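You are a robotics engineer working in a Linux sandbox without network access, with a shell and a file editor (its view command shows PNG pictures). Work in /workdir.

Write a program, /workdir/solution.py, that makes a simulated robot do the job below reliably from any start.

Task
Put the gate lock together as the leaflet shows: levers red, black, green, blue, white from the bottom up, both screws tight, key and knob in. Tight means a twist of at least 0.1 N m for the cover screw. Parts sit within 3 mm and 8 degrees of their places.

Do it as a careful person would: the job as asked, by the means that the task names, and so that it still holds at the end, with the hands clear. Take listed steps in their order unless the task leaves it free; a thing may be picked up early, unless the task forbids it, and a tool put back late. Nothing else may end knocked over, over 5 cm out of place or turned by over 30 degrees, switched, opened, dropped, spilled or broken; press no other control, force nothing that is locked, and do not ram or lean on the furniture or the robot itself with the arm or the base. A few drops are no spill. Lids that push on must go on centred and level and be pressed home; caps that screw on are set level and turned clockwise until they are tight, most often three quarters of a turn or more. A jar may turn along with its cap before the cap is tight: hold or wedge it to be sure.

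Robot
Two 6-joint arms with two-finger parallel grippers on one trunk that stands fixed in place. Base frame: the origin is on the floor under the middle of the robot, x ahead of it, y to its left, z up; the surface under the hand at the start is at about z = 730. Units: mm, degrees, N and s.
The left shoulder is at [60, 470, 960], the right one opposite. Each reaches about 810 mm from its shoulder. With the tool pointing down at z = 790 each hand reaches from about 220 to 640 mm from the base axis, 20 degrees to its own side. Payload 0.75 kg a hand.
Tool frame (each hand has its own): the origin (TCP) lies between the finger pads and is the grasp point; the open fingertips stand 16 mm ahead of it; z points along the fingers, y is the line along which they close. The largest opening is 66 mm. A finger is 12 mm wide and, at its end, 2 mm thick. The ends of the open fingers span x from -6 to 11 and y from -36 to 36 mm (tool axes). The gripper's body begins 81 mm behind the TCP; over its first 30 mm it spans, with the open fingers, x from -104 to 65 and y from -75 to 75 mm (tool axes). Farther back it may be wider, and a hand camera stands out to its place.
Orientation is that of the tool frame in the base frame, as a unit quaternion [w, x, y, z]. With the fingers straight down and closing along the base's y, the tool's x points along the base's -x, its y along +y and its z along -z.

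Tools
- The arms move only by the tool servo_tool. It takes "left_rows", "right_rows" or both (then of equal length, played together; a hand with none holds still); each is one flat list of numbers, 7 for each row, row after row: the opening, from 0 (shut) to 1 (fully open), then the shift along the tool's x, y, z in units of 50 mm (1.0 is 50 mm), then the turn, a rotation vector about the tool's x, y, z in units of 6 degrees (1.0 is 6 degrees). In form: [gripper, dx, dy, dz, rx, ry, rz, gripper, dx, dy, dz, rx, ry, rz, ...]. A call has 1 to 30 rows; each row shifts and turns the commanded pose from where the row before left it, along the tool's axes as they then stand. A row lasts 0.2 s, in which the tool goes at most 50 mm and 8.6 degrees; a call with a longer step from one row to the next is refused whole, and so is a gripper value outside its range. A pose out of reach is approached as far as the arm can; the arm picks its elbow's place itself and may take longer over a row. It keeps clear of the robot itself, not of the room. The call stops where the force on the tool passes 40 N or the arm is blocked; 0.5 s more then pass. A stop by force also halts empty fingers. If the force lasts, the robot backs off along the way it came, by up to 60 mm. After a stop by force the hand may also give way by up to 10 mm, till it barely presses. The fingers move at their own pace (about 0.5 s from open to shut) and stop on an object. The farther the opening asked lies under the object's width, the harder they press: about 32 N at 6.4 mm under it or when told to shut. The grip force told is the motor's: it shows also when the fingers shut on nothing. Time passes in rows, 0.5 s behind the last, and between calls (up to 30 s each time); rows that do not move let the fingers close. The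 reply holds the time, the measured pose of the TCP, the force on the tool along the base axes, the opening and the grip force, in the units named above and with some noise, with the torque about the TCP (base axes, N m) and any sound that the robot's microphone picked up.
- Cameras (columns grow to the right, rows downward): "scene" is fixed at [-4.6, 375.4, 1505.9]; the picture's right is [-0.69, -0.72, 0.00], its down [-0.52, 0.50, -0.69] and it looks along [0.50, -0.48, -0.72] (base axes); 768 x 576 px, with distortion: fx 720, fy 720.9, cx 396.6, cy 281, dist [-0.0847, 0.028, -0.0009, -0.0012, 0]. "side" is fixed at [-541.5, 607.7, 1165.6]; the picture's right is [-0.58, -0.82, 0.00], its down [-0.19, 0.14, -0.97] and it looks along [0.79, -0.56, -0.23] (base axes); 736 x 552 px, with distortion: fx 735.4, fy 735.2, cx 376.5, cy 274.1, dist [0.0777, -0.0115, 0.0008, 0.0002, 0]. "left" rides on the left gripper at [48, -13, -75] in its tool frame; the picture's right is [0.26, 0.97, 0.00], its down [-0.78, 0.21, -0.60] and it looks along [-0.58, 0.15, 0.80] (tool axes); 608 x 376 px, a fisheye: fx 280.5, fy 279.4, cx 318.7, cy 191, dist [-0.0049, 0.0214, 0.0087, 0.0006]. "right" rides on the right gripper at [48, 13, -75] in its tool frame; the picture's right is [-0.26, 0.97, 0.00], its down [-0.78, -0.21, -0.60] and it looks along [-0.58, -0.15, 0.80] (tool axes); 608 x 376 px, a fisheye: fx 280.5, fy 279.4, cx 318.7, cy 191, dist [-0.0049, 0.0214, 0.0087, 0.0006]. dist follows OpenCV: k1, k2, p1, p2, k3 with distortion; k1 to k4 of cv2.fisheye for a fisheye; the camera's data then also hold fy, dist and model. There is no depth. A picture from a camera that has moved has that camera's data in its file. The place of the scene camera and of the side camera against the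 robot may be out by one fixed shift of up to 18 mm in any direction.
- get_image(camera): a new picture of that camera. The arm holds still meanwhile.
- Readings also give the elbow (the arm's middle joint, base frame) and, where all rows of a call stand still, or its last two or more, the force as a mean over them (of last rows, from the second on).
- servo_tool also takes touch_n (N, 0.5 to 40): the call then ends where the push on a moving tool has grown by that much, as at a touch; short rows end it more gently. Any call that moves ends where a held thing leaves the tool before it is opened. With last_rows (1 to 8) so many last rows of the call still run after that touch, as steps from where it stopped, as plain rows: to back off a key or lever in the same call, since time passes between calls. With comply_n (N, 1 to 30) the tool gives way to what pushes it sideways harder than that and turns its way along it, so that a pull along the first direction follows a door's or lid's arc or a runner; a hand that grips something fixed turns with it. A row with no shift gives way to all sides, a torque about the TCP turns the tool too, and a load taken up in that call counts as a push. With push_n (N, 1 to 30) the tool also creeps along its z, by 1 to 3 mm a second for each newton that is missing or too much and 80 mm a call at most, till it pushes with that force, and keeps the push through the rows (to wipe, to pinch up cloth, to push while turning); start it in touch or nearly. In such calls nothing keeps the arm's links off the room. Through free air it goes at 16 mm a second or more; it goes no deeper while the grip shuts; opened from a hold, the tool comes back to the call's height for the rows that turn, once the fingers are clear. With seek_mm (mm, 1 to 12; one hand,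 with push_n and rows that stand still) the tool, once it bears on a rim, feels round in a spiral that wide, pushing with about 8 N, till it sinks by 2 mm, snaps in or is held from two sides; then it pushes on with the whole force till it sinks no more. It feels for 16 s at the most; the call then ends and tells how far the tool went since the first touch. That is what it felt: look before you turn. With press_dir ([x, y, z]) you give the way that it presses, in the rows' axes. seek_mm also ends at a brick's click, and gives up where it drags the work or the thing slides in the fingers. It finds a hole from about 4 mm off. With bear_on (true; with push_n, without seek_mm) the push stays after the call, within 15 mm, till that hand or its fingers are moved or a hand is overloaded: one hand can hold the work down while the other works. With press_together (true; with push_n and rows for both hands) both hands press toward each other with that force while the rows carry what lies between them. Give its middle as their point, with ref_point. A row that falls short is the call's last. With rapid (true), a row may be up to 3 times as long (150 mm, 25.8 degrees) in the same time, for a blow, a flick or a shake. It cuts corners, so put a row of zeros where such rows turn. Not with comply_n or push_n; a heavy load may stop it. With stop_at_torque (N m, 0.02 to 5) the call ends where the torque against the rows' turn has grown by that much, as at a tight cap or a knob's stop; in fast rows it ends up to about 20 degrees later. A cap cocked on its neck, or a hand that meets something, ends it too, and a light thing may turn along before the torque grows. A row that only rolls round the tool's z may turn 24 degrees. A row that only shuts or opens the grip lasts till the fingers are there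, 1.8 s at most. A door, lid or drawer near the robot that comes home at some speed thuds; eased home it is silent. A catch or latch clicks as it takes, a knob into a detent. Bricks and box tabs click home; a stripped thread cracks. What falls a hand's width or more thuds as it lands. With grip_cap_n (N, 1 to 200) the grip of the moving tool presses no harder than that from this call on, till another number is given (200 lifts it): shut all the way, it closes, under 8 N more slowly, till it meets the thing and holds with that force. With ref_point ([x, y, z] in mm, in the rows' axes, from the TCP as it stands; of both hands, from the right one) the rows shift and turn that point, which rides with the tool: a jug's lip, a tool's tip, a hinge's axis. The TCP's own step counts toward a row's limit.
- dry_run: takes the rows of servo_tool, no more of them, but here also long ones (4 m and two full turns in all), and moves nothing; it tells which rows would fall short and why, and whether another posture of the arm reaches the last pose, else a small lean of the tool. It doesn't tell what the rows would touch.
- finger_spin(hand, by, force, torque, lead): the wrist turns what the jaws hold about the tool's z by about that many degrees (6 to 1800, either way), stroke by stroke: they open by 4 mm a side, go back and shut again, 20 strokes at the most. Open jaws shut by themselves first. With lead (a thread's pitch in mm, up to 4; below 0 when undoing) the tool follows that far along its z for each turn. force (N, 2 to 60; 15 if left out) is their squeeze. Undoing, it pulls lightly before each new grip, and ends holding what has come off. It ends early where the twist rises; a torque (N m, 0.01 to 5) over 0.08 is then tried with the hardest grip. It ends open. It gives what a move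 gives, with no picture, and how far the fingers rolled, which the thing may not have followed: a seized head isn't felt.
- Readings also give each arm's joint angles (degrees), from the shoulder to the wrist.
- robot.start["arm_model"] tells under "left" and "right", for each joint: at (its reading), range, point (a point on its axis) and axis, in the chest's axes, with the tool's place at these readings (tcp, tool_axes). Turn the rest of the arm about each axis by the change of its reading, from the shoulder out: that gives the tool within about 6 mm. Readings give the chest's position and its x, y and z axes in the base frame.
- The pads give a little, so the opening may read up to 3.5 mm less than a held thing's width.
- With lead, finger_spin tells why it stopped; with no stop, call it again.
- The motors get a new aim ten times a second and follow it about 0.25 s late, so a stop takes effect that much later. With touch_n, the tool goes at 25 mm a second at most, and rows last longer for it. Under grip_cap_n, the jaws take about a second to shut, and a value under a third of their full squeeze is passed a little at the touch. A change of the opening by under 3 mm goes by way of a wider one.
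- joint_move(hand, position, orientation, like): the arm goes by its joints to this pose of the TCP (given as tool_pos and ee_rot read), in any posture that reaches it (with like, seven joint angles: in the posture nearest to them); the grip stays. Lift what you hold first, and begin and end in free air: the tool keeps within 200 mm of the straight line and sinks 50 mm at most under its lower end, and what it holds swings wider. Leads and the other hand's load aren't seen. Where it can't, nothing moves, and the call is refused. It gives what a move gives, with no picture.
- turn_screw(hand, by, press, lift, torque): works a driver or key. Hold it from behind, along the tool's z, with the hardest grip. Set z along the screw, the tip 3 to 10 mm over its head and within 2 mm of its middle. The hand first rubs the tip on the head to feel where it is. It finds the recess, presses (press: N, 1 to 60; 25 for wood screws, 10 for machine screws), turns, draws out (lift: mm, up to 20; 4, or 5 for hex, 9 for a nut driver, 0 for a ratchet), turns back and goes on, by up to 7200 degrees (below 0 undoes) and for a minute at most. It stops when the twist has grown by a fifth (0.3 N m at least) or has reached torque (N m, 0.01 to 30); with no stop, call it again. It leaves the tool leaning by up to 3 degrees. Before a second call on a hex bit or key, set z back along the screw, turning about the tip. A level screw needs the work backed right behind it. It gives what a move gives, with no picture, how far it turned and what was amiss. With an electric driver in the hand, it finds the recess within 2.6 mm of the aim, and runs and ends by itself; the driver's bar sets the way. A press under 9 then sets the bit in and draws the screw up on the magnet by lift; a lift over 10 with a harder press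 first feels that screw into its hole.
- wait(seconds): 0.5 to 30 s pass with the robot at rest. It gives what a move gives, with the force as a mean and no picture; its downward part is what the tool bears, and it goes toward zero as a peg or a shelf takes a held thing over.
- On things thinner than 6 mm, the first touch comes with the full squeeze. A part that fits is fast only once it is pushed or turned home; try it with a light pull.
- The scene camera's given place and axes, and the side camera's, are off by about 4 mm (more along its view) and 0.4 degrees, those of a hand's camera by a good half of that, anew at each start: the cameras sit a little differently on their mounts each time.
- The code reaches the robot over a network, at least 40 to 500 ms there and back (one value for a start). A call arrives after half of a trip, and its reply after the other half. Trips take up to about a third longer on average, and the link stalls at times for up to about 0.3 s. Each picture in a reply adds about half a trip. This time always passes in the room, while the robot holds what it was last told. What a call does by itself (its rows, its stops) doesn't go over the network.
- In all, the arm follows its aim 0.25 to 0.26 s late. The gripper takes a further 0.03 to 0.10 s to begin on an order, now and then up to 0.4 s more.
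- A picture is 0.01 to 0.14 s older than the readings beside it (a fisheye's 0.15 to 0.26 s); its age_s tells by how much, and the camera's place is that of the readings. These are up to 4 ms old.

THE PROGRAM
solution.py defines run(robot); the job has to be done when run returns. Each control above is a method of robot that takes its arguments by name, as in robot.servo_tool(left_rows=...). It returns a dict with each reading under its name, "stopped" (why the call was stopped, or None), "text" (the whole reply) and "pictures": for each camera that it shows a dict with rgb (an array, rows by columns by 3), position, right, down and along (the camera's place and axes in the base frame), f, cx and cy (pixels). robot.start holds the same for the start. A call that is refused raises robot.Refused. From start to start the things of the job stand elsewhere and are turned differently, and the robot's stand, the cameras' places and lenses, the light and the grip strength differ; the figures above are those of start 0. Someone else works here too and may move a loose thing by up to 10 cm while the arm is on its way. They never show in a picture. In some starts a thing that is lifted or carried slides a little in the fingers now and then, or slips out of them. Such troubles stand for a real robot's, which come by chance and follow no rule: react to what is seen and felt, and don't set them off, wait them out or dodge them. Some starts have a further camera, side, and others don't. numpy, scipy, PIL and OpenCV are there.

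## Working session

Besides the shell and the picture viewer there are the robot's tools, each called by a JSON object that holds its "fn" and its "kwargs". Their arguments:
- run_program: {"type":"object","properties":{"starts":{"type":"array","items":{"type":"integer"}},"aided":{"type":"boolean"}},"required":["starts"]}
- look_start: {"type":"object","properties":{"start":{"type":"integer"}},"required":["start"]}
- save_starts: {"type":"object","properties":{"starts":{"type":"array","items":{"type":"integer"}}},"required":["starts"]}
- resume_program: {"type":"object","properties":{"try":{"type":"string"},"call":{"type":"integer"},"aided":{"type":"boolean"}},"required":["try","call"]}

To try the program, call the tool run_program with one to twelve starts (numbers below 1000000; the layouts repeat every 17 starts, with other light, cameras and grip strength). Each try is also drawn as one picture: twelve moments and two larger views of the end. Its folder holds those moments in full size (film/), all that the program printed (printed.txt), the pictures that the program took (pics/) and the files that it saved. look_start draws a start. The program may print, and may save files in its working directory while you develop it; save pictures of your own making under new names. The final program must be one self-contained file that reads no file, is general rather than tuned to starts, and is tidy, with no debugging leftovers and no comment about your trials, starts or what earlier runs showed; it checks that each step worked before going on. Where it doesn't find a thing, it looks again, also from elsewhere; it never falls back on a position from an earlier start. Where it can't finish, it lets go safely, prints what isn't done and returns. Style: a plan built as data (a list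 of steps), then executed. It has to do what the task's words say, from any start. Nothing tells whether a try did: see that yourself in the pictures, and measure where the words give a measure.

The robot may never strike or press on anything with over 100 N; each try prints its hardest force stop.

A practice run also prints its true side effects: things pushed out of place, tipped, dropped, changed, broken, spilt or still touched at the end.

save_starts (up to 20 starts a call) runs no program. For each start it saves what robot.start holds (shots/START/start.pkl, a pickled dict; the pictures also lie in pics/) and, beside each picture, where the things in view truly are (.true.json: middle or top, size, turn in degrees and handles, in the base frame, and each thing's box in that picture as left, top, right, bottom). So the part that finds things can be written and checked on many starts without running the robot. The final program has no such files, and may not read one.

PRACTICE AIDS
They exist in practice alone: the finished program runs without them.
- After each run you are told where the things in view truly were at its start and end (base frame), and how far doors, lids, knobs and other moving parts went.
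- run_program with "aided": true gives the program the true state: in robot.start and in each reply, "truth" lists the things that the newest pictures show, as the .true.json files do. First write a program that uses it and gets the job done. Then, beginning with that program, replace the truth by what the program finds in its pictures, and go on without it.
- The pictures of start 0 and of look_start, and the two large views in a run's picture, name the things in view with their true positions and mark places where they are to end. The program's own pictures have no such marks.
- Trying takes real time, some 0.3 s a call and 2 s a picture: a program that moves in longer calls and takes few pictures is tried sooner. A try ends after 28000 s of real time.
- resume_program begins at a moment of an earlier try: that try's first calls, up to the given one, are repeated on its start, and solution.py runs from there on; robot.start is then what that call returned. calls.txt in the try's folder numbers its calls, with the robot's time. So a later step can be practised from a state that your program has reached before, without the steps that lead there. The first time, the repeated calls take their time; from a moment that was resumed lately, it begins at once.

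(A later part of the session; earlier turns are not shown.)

```bash
cd /workdir; cat src/75_routes.py src/80_skills.py
```

```text
# ---------------------------------------------------------------- choosing hands, grasps and ways

HOVER = 40          # how far above its grasp a hand looks at a part
RELEASE = 5         # how much wider than the part the fingers open inside the case


class Setback(Exception):
    """A step didn't work this time."""


@dataclass
class Move:
    """One hand takes a part by a grasp and brings it to a pose."""
    arm: Arm
    grasp: Grasp
    start: np.ndarray
    goal: np.ndarray
    cost: float
    final: bool


class Planner:
    def __init__(self, scene):
        self.scene = scene

    def pose_cost(self, arm, tool, width, payload, solids, squeeze=0):
        """How awkward a hand's pose is; infinite where it is out of reach or has no room."""
        if np.linalg.norm(wrist_reach(arm.hand, tool)) > UPPER_ARM + FOREARM + 10:
            return math.inf
        qs = np.array([arm.joints(raised(tool, by)) for by in (0, HOVER)])
        margin = min((qs - JOINT_LOW).min(), (JOINT_HIGH - qs).min()) + squeeze
        if margin < 1.5:
            return math.inf
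        points = apply(raised(tool, 1.5), hand_points(width + RELEASE))
        room = squeeze + self.scene.clearance(points, solids, 10) if points[:, 2].min() > TABLE - squeeze else 0
        overload = max(0, arm.load(tool, payload) + 0.04 - LIFTING_LIMIT)
        return math.inf if room < 0.3 else 8 / margin + 2 / room + (qs[0, 5] / 150) ** 2 + 30 * overload

    def holds(self, thing, pose, choices=None, without=None):
        """For each hand and grasp that can hold a part at a pose: the cost, and the best of its equal poses."""
        solids, found = self.scene.obstacles(thing, without), {}
        poses = [pose @ turn("z", degrees) for degrees in thing.turns]
        for arm, grasp in choices or itertools.product(self.scene.arms, thing.grasps):
            payload, squeeze = thing.payload(inv(grasp.pose)), 0 if grasp in thing.grasps else 2.5
            costs = [self.pose_cost(arm, pose @ grasp.pose, grasp.width, payload, solids, squeeze) for pose in poses]
            if min(costs) < math.inf:
                found[arm, grasp] = min(costs) + grasp.cost / 2, poses[int(np.argmin(costs))]
        return dict(sorted(found.items(), key=lambda item: item[1][0]))

    def first_holds(self, thing):
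        """How a part can be taken where it is; if it is in a hand already, that hold alone."""
        if isinstance(thing.holder, Arm):
            return {(thing.holder, Grasp(inv(thing.local), thing.holder.held_width, 0)): (0, thing.pose)}
        return self.holds(thing, thing.pose)

    @staticmethod
    def join(starts, goals, final=False):
        moves = [Move(*key, start, goals[key][1], cost + goals[key][0], final)
                 for key, (cost, start) in starts.items() if key in goals]
        return min(moves, key=lambda move: move.cost, default=None)

    def free_spots(self, thing):
        """Level poses of a part on the bare table, roomy ones between the arms first."""
        room, spots = gaps(~self.scene.clutter.bare | footprints(self.scene.solids(thing))), []
        outline = thing.shape.points[::len(thing.shape.points) // 80 + 1]
        for x, y, yaw in itertools.product(range(270, 580, 25), range(-600, 351, 25),
                                           range(0, 360 // len(thing.turns), 45)):
            pose = shift(x, y, TABLE) @ turn("z", yaw) @ shift(*-thing.shape.middle[:2])
            gap = min(45, look_up(room, apply(pose, outline)).min())
            if gap > 16:
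                spots.append((math.hypot(x - 360, 1.5 * y) - 4 * gap, pose))
        return [pose for _, pose in sorted(spots, key=lambda spot: spot[0])]

    def next_move(self, thing, goal):
        """The move to the goal, or to a spot from which the part can be taken up in a better way."""
        starts = self.first_holds(thing)
        best = starts and self.join(starts, self.holds(thing, goal, list(starts)), True)
        if not starts or best and best.cost < 8:
            return best or None
        least, goals = best.cost - 4 if best else math.inf, self.holds(thing, goal)
        for count, spot in enumerate(self.free_spots(thing) if goals else []):
            if best and count > 60:
                break
            first = self.join(starts, self.holds(thing, spot, list(starts)[:5]))
            second = first and self.join(self.holds(thing, spot, list(goals)[:5]), goals)
            if second and first.cost + second.cost < least:
                best, least = first, first.cost + second.cost
        return best

    def move_aside(self, thing, away_from=None):
        """The move of a part to a free spot."""
        starts = self.first_holds(thing)
        for spot in self.free_spots(thing) if starts else []:
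            if away_from is None or thing.distance(spot, away_from) > thing.shape.radius + 120:
                move = self.join(starts, self.holds(thing, spot, list(starts)[:5]))
                if move and move.cost < next(iter(starts.values()))[0] + 3:
                    return move
        return None

    def blocker(self, thing):
        """A loose part without which the hands could get at this one."""
        loose = [other for other in self.scene.things.values()
                 if other is not thing and other.mass and other.holder is None and other.pose is not None]
        for other in sorted(loose, key=lambda other: other.distance(other.pose, thing.pose))[:4]:
            if self.holds(thing, thing.pose, without=other):
                return other
        return None

    def slide(self, thing, cost, limit):
        """The cheapest shift of a thing over the table that runs into nothing and keeps it near its home."""
        points, solids = apply(thing.pose, thing.shape.points[::5]), self.scene.obstacles(thing)
        least, steps = self.scene.clearance(points, solids, 6) - 0.5, [np.zeros(3)]
        for x, y in circle(0, 0, 1, 24):
            for step in np.outer(np.arange(4, 100, 4), (x, y, 0)):
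                if self.scene.clearance(points + step, solids, 6) < least:
                    break
                if thing.distance(shift(*step) @ thing.pose, thing.home) < limit:
                    steps.append(step)
        return min(steps, key=lambda step: cost(step) + 0.1 * np.linalg.norm(step))

    def viewpoints(self, arm, point):
        """Poses from which a hand's camera looks down on a place from three sides."""
        for yaw in bearing(arm.hand, point) + np.array([-40, 40, 0]):
            poses = [shift(*point[:2], TABLE) @ turn("z", yaw) @ turn("y", lean) @ DOWN @ shift(25, 0, -210)
                     for lean in (15, 0, -15, -30, -40)]
            yield from [pose for pose in poses if joint_margin(arm.hand, pose) > 5 and pose[0, 3] < 560][:1]

    def stance(self, head):
        """The hand that can stand most upright over a screw's head, and its lean."""
        for lean in range(2, 33):
            for arm in sorted(self.scene.arms, key=lambda arm: reach(arm.hand, head)):
                pose = shift(*head) @ turn("z", bearing(arm.hand, head)) @ turn("y", -lean) @ DOWN @ shift(z=-16)
                if arm.joints(pose)[2] > 34:
                    return arm, lean
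        raise Setback("the screw is out of reach")

    def route(self, arm, goal):
        """Joint angles that lead up, across and down to the goal, clear of everything."""
        points = hand_points(arm.width)[::3]
        if arm.held is not None:
            points = np.r_[points, apply(arm.held.local, arm.held.shape.points[::12])]
        solids, ends = self.scene.obstacles(arm.held), (arm.pose, goal)
        lows = [apply(pose, points)[:, 2].min() for pose in ends]
        for height in range(50, 200, 15):
            tops = [raised(pose, max(0, TABLE + height - low)) for pose, low in zip(ends, lows)]
            across = np.linspace(*(arm.joints(pose) for pose in tops), 14)
            if all(self.scene.clearance(apply(arm.true_pose(q), points), solids, 15) > 14 for q in across):
                break
        up, down = ([arm.joints(raised(pose, by)) for by in np.arange(0, top[2, 3] - pose[2, 3], 30)]
                    for pose, top in zip(ends, tops))
        return up[1:] + [across[0], across[-1]] + down[::-1]

    def peek(self, arm, pose, base):
        """A pose beside the given one, no heavier to hold, from which the base shows past the part in the hand."""
        def showing(tool):
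            camera, points = tool @ arm.mount, apply(base.pose, base.shape.points[::4])
            x, y, z = apply(inv(camera), points).T
            seen = (np.abs(x) < 1.4 * z) & (np.abs(y) < 0.75 * z)
            for shape, place in [(arm.held.shape, tool @ arm.held.local), *finger_shadows(tool, arm.width)]:
                seen &= ~shape.hides(apply(inv(place), camera[:3, 3]), apply(inv(place), points))
            return seen.sum()

        heaviest = max(LIFTING_LIMIT, arm.load(pose, arm.lag.payload) - 0.03)
        poses = [shift(x, y) @ pose for x, y in circle(0, 0, 110, 16)]
        return max((pose for pose in poses if joint_margin(arm.hand, pose) > 3
                    and arm.load(pose, arm.lag.payload) < heaviest), key=showing)


# ---------------------------------------------------------------- skills

PARKING = {"left": shift(330, 440, 930) @ DOWN, "right": shift(330, -500, 930) @ DOWN}
# Places (x, y), headings and leans from which the hands' cameras cover the table.
OVERVIEWS = {
    "left": [(400, 100, 0, 15), (450, 160, 30, 15), (550, 220, 30, 0), (350, 330, 0, 15)],
    "right": [(300, -20, 0, 15), (500, -200, 0, 15), (500, -260, 60, 15), (500, -440, 60, 15), (300, -560, 90, 15)]}


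class Hands:
    """Looking, picking and placing, each checked."""

    def __init__(self, robot):
        self.robot = robot
        self.arms = {hand: Arm(robot, hand) for hand in SHOULDERS}
        self.scene = Scene(list(self.arms.values()))
        self.planner = Planner(self.scene)

    @staticmethod
    def check(stopped):
        if stopped:
            raise Setback(stopped)

    def park(self, arm):
        if np.linalg.norm(arm.offset_to(PARKING[arm.hand])) > 60:
            self.check(arm.follow(self.planner.route(arm, PARKING[arm.hand])))

    def travel(self, arm, goal):
        for other in self.scene.arms:
            if other is not arm:
                self.park(other)
        self.check(arm.follow(self.planner.route(arm, goal), rest=1))

    def approach(self, glide, goal, heights):
        """Come down through free air in steps, each making up for what the one before left."""
        for height in heights:
            self.check(glide.arm.line(glide.above(goal, height)))

    def lower(self, arm, goal, patience=2):
        """Feel down to the goal in steps so short that a stop takes a few newtons. Returns the height that is left."""
        left, stalls = -arm.offset_to(goal)[2], 0
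        while left > 1 and stalls < patience:
            height = max(left - 4.5 - stalls, -0.3 - 2 * stalls)
            self.check(arm.line(raised(goal, height), free=False))
            before, left = left, -arm.offset_to(goal)[2]
            stalls = stalls + 1 if before - left < 1.8 else 0
        return left

    def grope(self, arm, goal, left, radius):
        """Slide a part that is held up round a circle under a light push. Returns whether it sank."""
        ring = [shift(x, y, left - 3) @ goal for x, y in np.r_[[(0, 0)], circle(0, 0, radius, 8), [(radius, 0)]]]
        self.check(arm.line(*ring, raised(goal, left - 3), free=False))
        return left + arm.offset_to(goal)[2] > 1.5

    def feel_in(self, arm, goal):
        """Lower a part into its seat, feeling for the way wherever it is held up. Returns the height that is left."""
        left, radii = self.lower(arm, goal, 1), [1.2, 2.0, 2.8]
        while left > 2 and radii:
            if self.grope(arm, goal, left, radii[0]):
                goal = shift(*-0.7 * arm.offset_to(goal)[:2]) @ goal
            else:
                radii.pop(0)
            left = self.lower(arm, goal, 1)
        return self.lower(arm, goal) if left <= 2 else left

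    def lift(self, arm, height):
        goal = raised(arm.pose, height)
        self.check(arm.line(raised(arm.pose, 4), goal, pace=20, rest=1, free=arm.held is None))
        if arm.offset_to(goal)[2] > 6:
            self.check(arm.line(goal, pace=20, rest=1))

    # Looking

    def view(self, arm, pose):
        if arm.held is None:
            arm.opening = OPENING
        self.travel(arm, pose)
        return arm.look()

    def overview(self, arm):
        return [self.view(arm, shift(x, y, 960) @ turn("z", yaw) @ turn("y", lean) @ DOWN)
                for x, y, yaw, lean in OVERVIEWS[arm.hand]]

    def views_of(self, point):
        """Pictures of a place, taken one by one by the nearest free hand."""
        arm = min(self.scene.arms, key=lambda arm: (arm.held is not None, reach(arm.hand, point)))
        return (self.view(arm, pose) for pose in self.planner.viewpoints(arm, point))

    def locate(self, name):
        """A thing, looked for if need be: around where it was, then all over the table, then again from elsewhere."""
        thing, pictures = self.scene.things[name], []
        if thing.pose is not None:
            return thing
        if thing.stand:
            thing.stand.lose()
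            self.locate(thing.stand.name)
        if thing.last_seen is not None:
            pictures += self.views_of(thing.last_seen)
            if pictures and self.scene.find(thing, pictures, lambda pose: thing.distance(
                    pose, shift(*thing.last_seen - thing.shape.middle)) < 150):
                return thing
        pictures += [picture for arm in self.scene.arms if arm.held is None for picture in self.overview(arm)]
        if self.scene.find(thing, pictures):
            return thing
        for x, y in itertools.product((340, 600), (250, -50, -350)):
            pictures = pictures[-12:] + list(self.views_of(np.array([x, y, TABLE])))
            if self.scene.find(thing, pictures):
                return thing
        raise Setback(f"the {name} is nowhere to be seen")

    def expect(self, thing, picture, *slack):
        if not self.scene.see(thing, picture, *slack):
            thing.lose()
            raise Setback(f"the {thing.name} isn't where it was")

    def look_at_held(self, arm):
        picture = arm.look()
        if not self.scene.see_held(arm.held, picture):
            raise Setback(f"the {arm.held.name} doesn't show between the fingers")
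        return picture

    # Picking and placing

    def reach_for(self, thing, move):
        """Bring the open fingers around a part."""
        arm, grasp = move.arm, move.grasp
        thing.put(move.start, thing.holder)
        arm.opening = min(grasp.width + (RELEASE if thing.holder else 10), OPENING)
        glide = Glide(arm, thing.pose @ grasp.pose)
        self.travel(arm, glide.above(thing.pose @ grasp.pose, HOVER))
        picture = arm.look()
        self.expect(thing, picture, np.hypot((3, 3, 0.5, 0.5, 0.5, 3), np.divide(thing.wobble, 2)))
        goal = thing.pose @ grasp.pose
        if thing.nearly_round:
            self.scene.see_turn(thing, picture)
            move.grasp = Grasp(inv(thing.pose) @ goal, grasp.width, 0)
        self.approach(glide, goal, (20, 12, 5))
        if self.lower(arm, goal) > 3:
            self.lift(arm, HOVER)
            raise Setback(f"something holds the fingers off the {thing.name}")

    def take_hold(self, thing, move):
        self.reach_for(thing, move)
        arm, grasp = move.arm, move.grasp
        arm.grip(0)
        if not grips(arm, grasp.width):
            arm.grip(grasp.width + RELEASE)
            self.lift(arm, HOVER)
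            raise Setback(f"the fingers missed the {thing.name}")
        thing.holder, thing.local = arm, squared_up(inv(arm.pose) @ thing.pose, grasp)
        thing.landmark = None
        arm.hold(thing, grasp.width)

    def drag(self, arm, step):
        """Slide what the hand holds over the table."""
        goal = shift(*step) @ arm.pose
        self.check(arm.line(goal, pace=5, rest=1, free=False))

    def pick(self, thing, move):
        """A part that is too heavy to lift so far out is first drawn nearer."""
        arm = move.arm
        self.take_hold(thing, move)
        if arm.load(arm.pose, arm.lag.payload) > LIFTING_LIMIT:
            self.drag(arm, self.planner.slide(thing, lambda step: 500 * max(
                LIFTING_LIMIT - 0.03, arm.load(shift(*step) @ arm.pose, arm.lag.payload)), 100))
        self.lift(arm, 45)
        picture = self.look_at_held(arm)
        if thing.nearly_round:
            self.scene.see_turn(thing, picture)

    def let_go(self, arm, pose, holder=None):
        arm.grip(arm.held_width + (RELEASE if holder and holder.name == "case" else 2 * RELEASE))
        arm.held.put(pose, holder)
        arm.hold(None)
        self.lift(arm, HOVER)

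    def put_down(self, thing, move):
        """Set a part on the table, to take it up anew."""
        arm = move.arm
        glide = Glide(arm, move.goal @ inv(thing.local), thing.local)
        self.travel(arm, glide.above(move.goal @ inv(thing.local), 25))
        self.look_at_held(arm)
        goal = move.goal @ inv(thing.local)
        self.approach(glide, goal, (13, 6))
        if self.lower(arm, goal) > 5:
            raise Setback(f"something lies where the {thing.name} was to be set down")
        self.let_go(arm, level(thing.pose, TABLE))
        thing.home = thing.pose

    def fetch(self, name, goal):
        """Get a part into a hand that can bring it to the goal, by way of the table if need be."""
        for _ in range(6):
            thing = self.locate(name)
            move = self.planner.next_move(thing, goal)
            if move is None:
                self.make_room(thing)
            elif thing.holder is not move.arm:
                self.pick(thing, move)
            elif move.final:
                return move
            else:
                self.put_down(thing, move)
        raise Setback(f"no grasp brings the {name} to its place")

    def make_room(self, thing):
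        if self.planner.first_holds(thing):
            raise Setback(f"the hands can't get at the {thing.name}'s place")
        other = self.planner.blocker(thing)
        move = other and self.planner.move_aside(other, thing.pose)
        if not move:
            thing.lose()
            raise Setback(f"the hands can't get at the {thing.name}")
        self.pick(other, move)
        self.put_down(other, move)

    def recover(self):
        """After a setback: note a part that has slipped out, and come clear of the work."""
        for arm in self.scene.arms:
            if arm.held is not None and not grips(arm, arm.held_width):
                arm.held.lose()
                arm.hold(None)
            if arm.held is None and arm.opening < arm.width:
                arm.grip(arm.width + RELEASE)
            if arm.pose[2, 3] < TABLE + 110:
                arm.line(raised(arm.pose, HOVER), pace=20, rest=1)


def grips(arm, width):
    return max(width - 4.5, 1.5) < arm.width < width + 2


def squared_up(local, grasp):
    """A part's pose in the hand once the closing fingers have centred it."""
    x, _, z, _, swing, _ = untwist(inv(FINGERTIP) @ local @ grasp.pose @ FINGERTIP)
    return FINGERTIP @ twist(np.array([x, 0, z, 0, swing, 0])) @ inv(grasp.pose @ FINGERTIP)
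```

```bash
cd /workdir; cat src/90_plan.py; cat dev/harness.py; cat dev/x0.py build.py dev/lg.sh dev/vf.py dev/ed.py
```

```text
# ---------------------------------------------------------------- the steps

@dataclass
class Survey:
    """Look over the table, calibrate the cameras and the arms, and find the things."""

    def __str__(self):
        return "find the parts"

    def run(self, hands):
        pictures = [arm.first_picture for arm in hands.scene.arms]
        for arm in hands.scene.arms:
            pictures += hands.overview(arm)
            own = [picture for picture in pictures if picture.arm is arm]
            seat_camera(arm, own)
            for picture in own:
                picture.update()
            arm.table_colour = table_colour(own)
        hands.scene.find_all(pictures)


@dataclass
class Insert:
    """Set a part into its seat, given in the axes of the case or the cover."""
    part: str
    base: str
    seat: np.ndarray
    entry: float                # how far above the seat it first meets what guides it
    drop: float = 0.0           # how far above the seat it is let go
    exact: float = 0.0          # where nothing guides it along x: how far off it may be let go
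    square: float = 0.0         # how far above the seat it meets a square hole

    def __str__(self):
        return f"put the {self.part} in"

    def run(self, hands):
        base, thing = hands.locate(self.base), hands.scene.things[self.part]
        before = base.pose
        move = hands.fetch(self.part, raised(before @ self.seat, self.drop))
        arm, seat = move.arm, inv(before) @ raised(move.goal, -self.drop)

        def hand_at(height):
            """The hand's pose when the part is so far above its seat."""
            return base.pose @ raised(seat, height) @ inv(thing.local)

        glide = Glide(arm, hand_at(self.entry), thing.local)
        self.arrive(hands, glide, base, hand_at)
        for _ in range(4):
            self.line_up(hands, glide, base, functools.partial(hand_at, self.entry - 2))
            if self.push_home(hands, arm, hand_at(self.drop)):
                break
            hands.lift(arm, arm.offset_to(hand_at(self.entry + 19))[2])
        else:
            raise Setback(f"the {self.part} won't go in")
        self.adjust(hands, glide, base, functools.partial(hand_at, self.drop))
        hands.let_go(arm, base.pose @ seat, base)
        self.confirm(hands, arm, base, thing, seat)
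        base.fitted.append(thing)

    def aim(self, hands, arm, base):
        hands.expect(base, hands.look_at_held(arm))

    def arrive(self, hands, glide, base, hand_at):
        hands.travel(glide.arm, glide.above(hand_at(self.entry), 26))
        self.aim(hands, glide.arm, base)

    def line_up(self, hands, glide, base, goal):
        """Glide down to where the part just enters."""
        hands.approach(glide, goal(), [15])
        self.aim(hands, glide.arm, base)
        hands.approach(glide, goal(), (10, 5))
        if np.linalg.norm(glide.offset(goal())[:2]) > 1:
            hands.approach(glide, goal(), (15, 10, 5))
        hands.check(glide.arm.line(goal(), free=False))

    def push_home(self, hands, arm, goal):
        left = hands.feel_in(arm, goal)
        for degrees in (6, -6, 12, -12, 18, -18, 24, -24, 30, -30, 36, -36, 42, -42) if self.square else ():
            if abs(left - self.square) > 3:
                break
            turned = swung(goal, (goal @ arm.held.local)[:3, 3], degrees)
            hands.check(arm.line(raised(turned, left + 3), free=False))
            left = hands.lower(arm, turned)
        return left < 2.2

    def adjust(self, hands, glide, base, goal):
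        for _ in range(5 if self.exact else 0):
            self.aim(hands, glide.arm, base)
            if abs(glide.offset(goal()) @ base.pose[:3, 0]) < self.exact:
                return
            for height in (11, 7, 3.5, 0):
                hands.check(glide.arm.line(glide.above(goal(), height), free=False))

    def confirm(self, hands, arm, base, thing, seat):
        picture = arm.look()
        hands.expect(base, picture)
        hands.scene.see_seated(thing, picture)
        off = untwist(inv(seat) @ thing.local)
        if np.linalg.norm(off[:3]) > 3 or np.linalg.norm(off[3:5 if len(thing.turns) > 1 else 6]) > 8:
            raise Setback(f"the {self.part} isn't in its place")


@dataclass
class Close(Insert):
    """Set the cover on. It hides the case, which is therefore measured from beside it."""

    def aim(self, hands, arm, base):
        hands.scene.see(base, hands.look_at_held(arm), (0.7, 0.7, 0.1, 0.1, 0.1, 0.2), 200)

    def arrive(self, hands, glide, base, hand_at):
        hands.travel(glide.arm, hands.planner.peek(glide.arm, hand_at(self.entry + 30), base))
        hands.expect(base, hands.look_at_held(glide.arm))
        hands.travel(glide.arm, glide.above(hand_at(self.entry), 24))

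    def confirm(self, hands, arm, case, cover, seat):
        """From now on the cover is what is seen of the lock."""
        hands.expect(cover, arm.look(), (1, 1, 1, 1, 1, 1))
        cover.put(cover.pose)
        case.holder, case.local, case.landmark = cover, inv(seat), None
        cover.rests, cover.wobble, cover.home = (seat,), 0, cover.pose
        cover.landmark = Landmark(level(cover.pose, TABLE + seat[2, 3]))


@dataclass
class DrawNear:
    """Slide the case a little toward a shoulder, so that a hand can stand upright over each screw."""
    holes: tuple
    limit: float = 44

    def __str__(self):
        return "draw the case nearer"

    def run(self, hands):
        case, cover = hands.locate("case"), hands.locate("cover")
        carrier = min(SHOULDERS, key=lambda hand: reach(hand, cover.pose[:3, 3]))

        def cost(step):
            holes = apply(case.pose, [(x, y, 0) for x, y in self.holes]) + step
            farthest = max(min(reach(hand, hole) for hand in SHOULDERS) for hole in holes)
            return max(farthest, 605) + max(reach(carrier, apply(case.pose, (-18, 32, 0)) + step), 550)

        step = hands.planner.slide(case, cost, self.limit)
        if cost(np.zeros(3)) - cost(step) < 8:
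            return
        pull = unit(step) @ case.pose[:3, :3]
        moves = [Move(arm, grasp, case.pose, None, cost - 0.5 * unit(grasp.pose[:2, 3]) @ pull[:2] * 60, True)
                 for (arm, grasp), (cost, _) in hands.planner.holds(case, case.pose).items()]
        if moves:
            move = min(moves, key=lambda move: move.cost)
            hands.take_hold(case, move)
            hands.drag(move.arm, step)
            hands.let_go(move.arm, level(case.pose, TABLE))
            hands.expect(case, move.arm.look(), (4, 4, 0.3, 0.3, 0.3, 6))
            case.landmark = Landmark(level(case.pose, TABLE))


@dataclass
class Tighten:
    """Turn a screw down with the fingers: by long rolls of the wrist, then by short strokes till it is tight."""
    part: str
    THREAD, ROLL, OPEN, TIGHT = 2160, 300, 21, 0.125

    def __str__(self):
        return f"tighten the {self.part}"

    def run(self, hands):
        cover, screw = hands.locate("cover"), hands.scene.things[self.part]
        hole = (*screw.local[:2, 3], 2.6)
        arm, lean = hands.planner.stance(apply(cover.pose, hole))

        def stance(roll, aside, height):
            """The fingertips so high over the cover, with the screw so far aside from the wrist's axis."""
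            head = apply(cover.pose, hole) + UP * (height + lean / 10)
            return (shift(*head) @ turn("z", bearing(arm.hand, head)) @ turn("y", -lean) @ DOWN
                    @ turn("z", roll) @ shift(-aside, 0, -16))

        arm.opening = self.OPEN
        hands.travel(arm, raised(stance(0, 0, 0), 25))
        while screw.turned + self.ROLL < self.THREAD:
            height = 1 - 1.5 * screw.turned / self.THREAD
            if self.pinch(hands, arm, cover, functools.partial(stance, -self.ROLL / 2, 0, height)):
                hands.check(arm.roll(self.ROLL))
                screw.turned += self.ROLL
            else:
                screw.turned += self.ROLL / 2
            self.release(hands, arm)
        tight = 0
        for _ in range(16):
            if self.pinch(hands, arm, cover, functools.partial(stance, -20, 2, -1)):
                tight += self.stroke(hands, arm) > self.TIGHT
            self.release(hands, arm)
            if tight == 3:
                screw.local = shift(*hole[:2], -16.9)
                return hands.lift(arm, 25)
        raise Setback(f"the {self.part} doesn't come tight")

    @staticmethod
    def pinch(hands, arm, cover, stance):
        """Returns whether the fingers have the head."""
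        hands.check(arm.roll(arm.joints(stance())[5] - arm.q[5]))
        hands.expect(cover, arm.look())
        hands.approach(Glide(arm, stance()), stance(), (13, 8.5, 4.5))
        hands.lower(arm, stance(), 1)
        arm.grip(0)
        return grips(arm, 11)

    @staticmethod
    def stroke(hands, arm):
        """Roll on till the screw holds well against it. Returns the twist, as a mean of two readings."""
        twists = [0]
        for degrees in (10, 6, 12, 18, 18, 18):
            hands.check(arm.roll(degrees, pace=max(5, degrees - 6)))
            twists.append(arm.twist if grips(arm, 11) else 0)
            if sum(twists[-2:]) > 0.3:
                break
        return np.convolve(twists, (0.5, 0.5)).max()

    def release(self, hands, arm):
        arm.grip(self.OPEN)
        hands.check(arm.line(raised(arm.pose, 17)))


@dataclass
class Withdraw:
    """Put down what is still held, and take the hands away."""

    def __str__(self):
        return "take the hands clear"

    def run(self, hands):
        for arm in hands.scene.arms:
            move = arm.held and hands.planner.move_aside(arm.held)
            if move:
                hands.put_down(arm.held, move)
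        for arm in hands.scene.arms:
            hands.park(arm)


# ---------------------------------------------------------------- the plan

SCREW_HOLES = {"first screw": (-68, 43), "second screw": (66, -43)}

PLAN = [
    Survey(),
    Insert("bolt", "case", shift(30.1, -2, 4), 33, exact=0.6),
    Insert("ring", "case", shift(2, -36, 4), 23, drop=5),
    *(Insert(colour + " lever", "case", shift(-40, -2, 8 + 4 * k) @ turn("z", 1), 29 - 4 * k, drop=1.5)
      for k, colour in enumerate(LEVERS)),
    Insert("latch", "case", shift(28.8, 44.8, 4), 25, drop=9, exact=0.8),
    Insert("follower", "case", shift(-18, 32, 4), 4.5),
    DrawNear(tuple(SCREW_HOLES.values())),
    Close("cover", "case", shift(0, 0, 29.4), 8),
    *(step for name, hole in SCREW_HOLES.items()
      for step in (Insert(name, "cover", shift(*hole, -10.4), 13), Tighten(name))),
    Insert("key", "cover", shift(2, -36, -16), 19),
    Insert("knob", "cover", shift(-18, 32, -18), 31, square=17),
]
ATTEMPTS = 5


def carry_out(step, hands):
    for _ in range(ATTEMPTS):
        try:
            step.run(hands)
            return True
        except (Setback, hands.robot.Refused) as setback:
            print(f"{step}: {setback}")
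            hands.recover()
    return False


def run(robot):
    hands = Hands(robot)
    for number, step in enumerate(PLAN):
        if not carry_out(step, hands):
            print("Not done:", "; ".join(map(str, PLAN[number:])))
            break
    carry_out(Withdraw(), hands)
import pickle, sys, types, time, os, io, traceback
np.set_printoptions(precision=2,suppress=True,linewidth=200)
LOG=[]; STATE={'calls':0}
_m=types.ModuleType('solmod'); sys.modules['solmod']=_m
for _k,_v in list(globals().items()):
    if isinstance(_v,type) and _v.__module__==__name__:
        _v.__module__='solmod'; setattr(_m,_k,_v)
DBG=open('dbg.txt','w')
def dbg(*a): print(*a,file=DBG,flush=True)
class Proxy:
    def __init__(s,r): s.r=r; s.start=r.start; s.Refused=r.Refused; s.truth={}; s.note(r.start); s.t=r.start.get('time',0)
    def note(s,r):
        t=r.get('truth')
        if t is None: return
        s.last=t['things'] if isinstance(t,dict) else t
        for x in s.last:
            k=x['name']
            if k=='cover screw': k=next(n for n in ('cover screw','cover screw2','x') if n=='x' or n not in s.truth or np.linalg.norm(np.array(s.truth[n]['centre'])-x['centre'])<5)
            o=s.truth.get(k)
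            if o and k!='x' and np.linalg.norm(np.array(o['centre'])-x['centre'])>4 and k not in STATE.get('own',k): dbg('  MOVED',k,o['centre'],x['centre'],o['yaw'],x['yaw'])
            s.truth[k]=x
    def __getattr__(s,n):
        def f(**k):
            r=getattr(s.r,n)(**k); STATE['calls']+=1; s.t=r.get('time',s.t)
            if n=='get_image': s.note(r)
            if n not in('get_image','servo_tool') or r.get('stopped') or 'sound' in r.get('text',''):
                dbg('  !!',n,STATE['calls'],r.get('stopped'),[l for l in r.get('text','').split('\n') if not l.startswith(('left_','right_','chest','time'))])
            return r
        return f
def shape_name(sh):
    for k,v in globals().items():
        if v is sh: return k
    return next((t.name for t in HANDS.scene.things.values() if t.shape is sh),'?')
def packed(p):
    if not hasattr(p,'jpg'): p.jpg=cv2.imencode('.png',p.rgb)[1]
    return p.jpg
_search=Guess.search
def search(self,pictures,*a,**k):
    if 'keep' in k: return _search(self,pictures,*a,**k)
    f=_search(self,pictures,*a,**k)
    if len(pictures)==1 and STATE.get('log'):
        p=pictures[0]; n=shape_name(self.shape)
        LOG.append(dict(call=STATE['calls'],name=n,rgb=packed(p),pose=p.pose,tool=p.tool,width=p.width,hand=p.arm.hand,guess=self.pose,pivot=self.pivot,sigma=self.sigma,solids=[(shape_name(a),b) for a,b in self.solids],fit=f.pose,score=f.score))
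        dbg(f'   #{len(LOG)-1} c{STATE["calls"]} {n} {f.score:.2f}/{f.support:.0f}',untwist(inv(self.pivot)@f.pose@inv(self.pose)@self.pivot))
    return f
Guess.search=search
def wrap(cls,name,after):
    g=getattr(cls,name)
    def f(self,*a,**k):
        r=g(self,*a,**k); after(self,r,*a,**k); return r
    setattr(cls,name,f)
wrap(Hands,'lower',lambda s,r,arm,goal,*a,**k:dbg('  lower',-arm.offset_to(goal),arm.force))
wrap(Hands,'grope',lambda s,r,arm,goal,left,rad:dbg('  grope',rad,r,round(left,1),-arm.offset_to(goal),arm.force))
wrap(Hands,'approach',lambda s,r,g,goal,hs:dbg('  approach',hs[-1],-g.offset(goal)-hs[-1]*UP,untwist(inv(g.above(goal,hs[-1]))@g.arm.pose)[3:]))
wrap(Insert,'line_up',lambda s,r,h,g,b,goal:dbg('  lineup',-g.offset(goal()),g.arm.force,g.arm.q.round()))
wrap(Insert,'aim',lambda s,r,h,arm,b:dbg('  aim',untwist(inv(s.seat)@inv(b.pose)@arm.held.pose)))
wrap(Insert,'adjust',lambda s,r,h,g,b,goal:s.exact and dbg('  adjusted',-g.offset(goal())@b.pose[:3,:3]))
wrap(Hands,'reach_for',lambda s,r,t,m:dbg('  reach',-m.arm.offset_to(t.pose@m.grasp.pose)))
wrap(Planner,'next_move',lambda s,m,t,g:dbg('  move',m and f'{m.arm.hand} lean {angle(m.grasp.pose[:3,2],-UP):.0f} w {m.grasp.width:.0f} cost {m.cost:.1f} {m.final} {m.start[:3,3]} {m.goal[:3,3]}'))
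wrap(Arm,'grip',lambda s,r,o:dbg('  grip',s.hand,round(o,1),'->',s.width,s.reply[s.hand+'_finger_force']))
def checkpoint(k):
    sc=HANDS.scene
    def ref(x): return x and (x.hand if isinstance(x,Arm) else x.name)
    st=dict(calls=STATE['calls'],arms={h:{a:v for a,v in vars(x).items() if a not in('robot','held','first_picture')}|{'reply':None} for h,x in HANDS.arms.items()},
        things={n:(ref(t.holder),{a:getattr(t,a) for a in('local','landmark','last_seen','home','turned')}|({'rests':t.rests,'wobble':t.wobble} if n=='cover' else {})) for n,t in sc.things.items()},
        sight=[(a.hand,*r) for a,*r in sc.calibration.sightings],cov=sc.calibration.covariance,extra={a:v for a,v in vars(sc).items() if a not in('arms','things','calibration','pictures')})
    import gzip; pickle.dump(st,gzip.open(f'ck{k}.pkl','wb',1))
def restore(path):
    import gzip; st=pickle.load(gzip.open(path,'rb')); sc=HANDS.scene; STATE['calls']=st['calls']
    for h,d in st['arms'].items(): vars(HANDS.arms[h]).update(d)
    for n,(holder,d) in st['things'].items():
        t=sc.things[n]; vars(t).update(d); t.holder=holder and (HANDS.arms.get(holder) or sc.things[holder])
        if holder in('case','cover') and n!='case': sc.things[holder].fitted.append(t)
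        if holder in HANDS.arms: HANDS.arms[holder].held=t
    sc.calibration.sightings=[(HANDS.arms[h],*r) for h,*r in st['sight']]; sc.calibration.covariance=st['cov']; vars(sc).update(st['extra'])
def truth_poses(T):
    out={}
    M={'lock case':('case',(0,0)),'dead bolt':('bolt',(0,0)),'bevelled latch':('latch',(0,-6)),'brass ward ring':('ring',(0,0)),
       'brass follower':('follower',(-2.7,0)),'lock cover plate':('cover',(0,0)),'gate key':('key',(0,0)),'brass door knob':('knob',(0,0)),
       'cover screw':('first screw',(0,0)),'cover screw2':('second screw',(0,0))}
    for c in LEVERS: M[c+'-marked lock lever']=(c+' lever',(27.5,-LEVERS[c][0]/2))
    for k,(n,o) in M.items():
        if k in T:
            t=T[k]; z=t['foot_top_z'][0] if n!='cover' else t['centre'][2]-7
            out[n]=shift(*t['centre'][:2],z)@turn('z',t['yaw'])@shift(-o[0],-o[1])
    return out
def begin(robot,resume=None):
    global HANDS,ROBOT
    ROBOT=Proxy(robot)
    if resume: ROBOT.start=pickle.load(open(os.path.dirname(resume)+'/start.pkl','rb'))
    pickle.dump(ROBOT.start,open('start.pkl','wb'))
    HANDS=Hands(ROBOT)
    if resume: restore(resume)
    return HANDS
def finish():
    pickle.dump(LOG,open('fits.pkl','wb')); print('cpu',round(time.process_time()))
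CALLS=[]
_send=Arm.send
def send(self,aims,rest=0,**o):
    a0,q0,t0=self.aim.copy(),self.q.copy(),self.robot.t
    r=_send(self,aims,rest,**o)
    CALLS.append(dict(call=STATE['calls'],hand=self.hand,aim0=a0,q0=q0,aims=np.array(aims),rest=rest,q=self.q.copy(),t0=t0,t=self.robot.t,force=self.force,held=self.held and self.held.name,stopped=r,pose=self.pose,tag=STATE.get('tag'),lagstate=self.lag.state.copy(),direction=self.direction.copy(),torque=self.reply[self.hand+'_wrist_torque']))
    return r
Arm.send=send
_finish=finish
def finish(): pickle.dump(CALLS,open('calls.pkl','wb')); _finish()

wrap(Arm,'roll',lambda s,r,d,**k:0<d<30 and dbg('  roll',d,round(s.twist,3),round(s.aim[5]-s.q[5],1),s.width))
_stroke=Tighten.stroke
def stroke(h,arm):
    r=_stroke(h,arm); dbg('  twist',round(r,3),round(arm.q[5]),arm.force,[(x['centre'],x['yaw']) for x in ROBOT.last if x['name'] in('cover screw','lock case') and x['centre'][2]>745]); return r
Tighten.stroke=staticmethod(stroke)
wrap(Scene,'see_seated',lambda s,r,t,p:dbg('  seated',t.name,r,untwist(t.local)))
wrap(Hands,'drag',lambda s,r,arm,step:dbg('  drag',step,arm.pose[:3,3],arm.force))
wrap(Scene,'find',lambda s,r,t,*a:STATE.get('log') and dbg('  find',t.name,r,r and untwist(t.pose)))
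wrap(Scene,'see_turn',lambda s,r,t,p:dbg('  turn',round(heading(t.pose))))
wrap(Planner,'stance',lambda s,r,h:dbg('  stance',r[0].hand,r[1],round(reach(r[0].hand,h))))
def true_seat(step):
    '''true pose of the part against its seat, if the newest picture shows both'''
    name=getattr(step,'part',None); now={}
    for x in getattr(ROBOT,'last',[]): now.setdefault(x['name'],x)
    T=truth_poses(ROBOT.truth)
    if name is None or 'case' not in T: return ''
    if 'screw' in name: return [np.round([*apply(inv(T['case']),x['centre']),x['yaw']],1) for x in ROBOT.last if x['name']=='cover screw' and x['centre'][2]>745]
    if name not in T: return '?'
    return untwist(inv(T['case']@(shift(z=29.4) if step.base=='cover' else frame())@step.seat)@T[name])[[0,1,2,5]].round(1)
TRUE={'bolt':'dead bolt','latch':'bevelled latch','ring':'brass ward ring','follower':'brass follower','cover':'lock cover plate','key':'gate key','knob':'brass door knob'}
RESUME=None; STEPS=None
def main(robot):
    H=begin(robot,RESUME); fails=0
    for k in STEPS or range(len(PLAN)):
        st=PLAN[k]; checkpoint(k); dbg('STEP',k,st,'call',STATE['calls'],'t',H.robot.t); part=getattr(st,'part','')
        STATE['own']=(TRUE.get(part),part.replace(' lever','-marked lock lever'))
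        STATE['log']=k>0; c=STATE['calls']
        try: ok=carry_out(st,H)
        except Exception: ok=False; print(traceback.format_exc()[-600:])
        r=true_seat(st); dbg('  TRUE',k,part,r)
        if not ok:
            print('FAILED',k,'from call',c); fails+=1
            if fails>1 or k in(0,11): break
            carry_out(Withdraw(),H)
    checkpoint(99); print('end',STATE['calls'],H.robot.t)
    carry_out(Withdraw(),H)
_recover=Hands.recover
def recover(s): dbg('  SETBACK',STATE['calls'],sys.exc_info()[1]); _recover(s)
Hands.recover=recover

def run(robot):
    try: main(robot)
    except Setback as e: print('setback',e)
    except Exception: print(traceback.format_exc())
    finish()

import sys,glob
src=''.join(open(f).read() for f in sorted(glob.glob('/workdir/src/*.py')))
open('/workdir/dev/lock.py','w').write(src)
if sys.argv[1:]==['final']: open('/workdir/solution.py','w').write(src)
elif sys.argv[1:]:
    extra=open('/workdir/dev/harness.py').read()+open(sys.argv[1]).read()+'\n'+'\n'.join(sys.argv[2:])+'\n'
    open('/workdir/solution.py','w').write(src+'\n\n'+extra)
#!/bin/bash
# lg.sh RUN from_step to_step [pattern]
awk -v a=$2 -v b=$3 '/^STEP/{s=$2} s>=a&&s<=b' runs/$1*/dbg.txt | grep -E "${4:-STEP|TRUE|SETBACK|MOVED lock case|!!|move|find|drag|stance|twists|turn|lower|seek|seated}" | sed -e 's/  */ /g; s/\[ /[/g; s/ \]/]/g' | cut -c1-170
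"""view logged fits: vf.py run ids [scale] [radius]"""
from util import *
import sys,lock
TH={t.name:t.shape for t in lock_parts()}
def shp(n): return getattr(lock,n,None) or TH.get(n)
class FA: 
    def __init__(s,e): s.q=np.zeros(6); s.width=e['width']; s.e=e; s.mount=inv(e['tool'])@e['pose']; s.hand=e['hand']
    def true_pose(s,q): return s.e['tool']
def pic(e): return Picture(FA(e),dict(rgb=e['rgb'],f=280.5,fy=279.4,cx=318.7,cy=191.,dist=np.array([-0.0049,0.0214,0.0087,0.0006])))
class Lazy(list):
    def __getitem__(s,i):
        e=list.__getitem__(s,i)
        return e if e['rgb'].ndim==3 else dict(e,rgb=cv2.imdecode(e['rgb'],1))
def fits(run): return Lazy(pickle.load(open(sorted(glob.glob(f'/workdir/runs/{run}*/fits.pkl'))[-1],'rb')))
def show(e,scale=1,r=None,guess=False,plain=False):
    p=pic(e); im=cv2.resize(p.rgb,None,fx=scale,fy=scale,interpolation=cv2.INTER_CUBIC); sh=shp(e['name'])
    if p.rgb.mean()<200: im=(255*(im/255.)**0.7).astype(np.uint8)
    sol=[(shp(n),T) for n,T in e['solids'] if shp(n)]+p.fingers()
    for T,col in ([(e['guess'],(255,0,0))] if guess else [])+([] if plain else [(e['fit'],(0,255,0))]):
        for u in p.outline(sh,T,sol)[1]:
            x,y=np.round((u+.5)*scale-.5).astype(int); im[y:y+1+(scale>2),x:x+1+(scale>2)]=col
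    if r:
        x,y=(np.clip(p.project(apply(e['fit'],sh.middle)),0,(607,375))*scale).astype(int); R=int(r*scale)
        im=cv2.copyMakeBorder(im,R,R,R,R,cv2.BORDER_CONSTANT)[y:y+2*R,x:x+2*R].copy()
    cv2.putText(im,f"{e['name']} {e['score']:.2f}",(3,14),0,.5,(255,255,0),1); return im
if __name__=='__main__':
    L=fits(sys.argv[1]); ids=sys.argv[2].split(','); sc=float(sys.argv[3]) if len(sys.argv)>3 else 1; r=int(sys.argv[4]) if len(sys.argv)>4 else None
    ims=[show(L[int(i.strip('pg'))],sc,r,'g' in i,'p' in i) for i in ids]
    grid(ims,min(len(ims),max(1,1830//ims[0].shape[1])))
def sub(f,a,b,n=1):
    f='/workdir/'+f; s=open(f).read(); assert a in s,(f,a); open(f,'w').write(s.replace(a,b) if n==0 else s.replace(a,b,n))
def between(f,a,b,new):
    f='/workdir/'+f; s=open(f).read(); i=s.index(a); j=s.index(b,i) if b else len(s); open(f,'w').write(s[:i]+new+s[j:])
```

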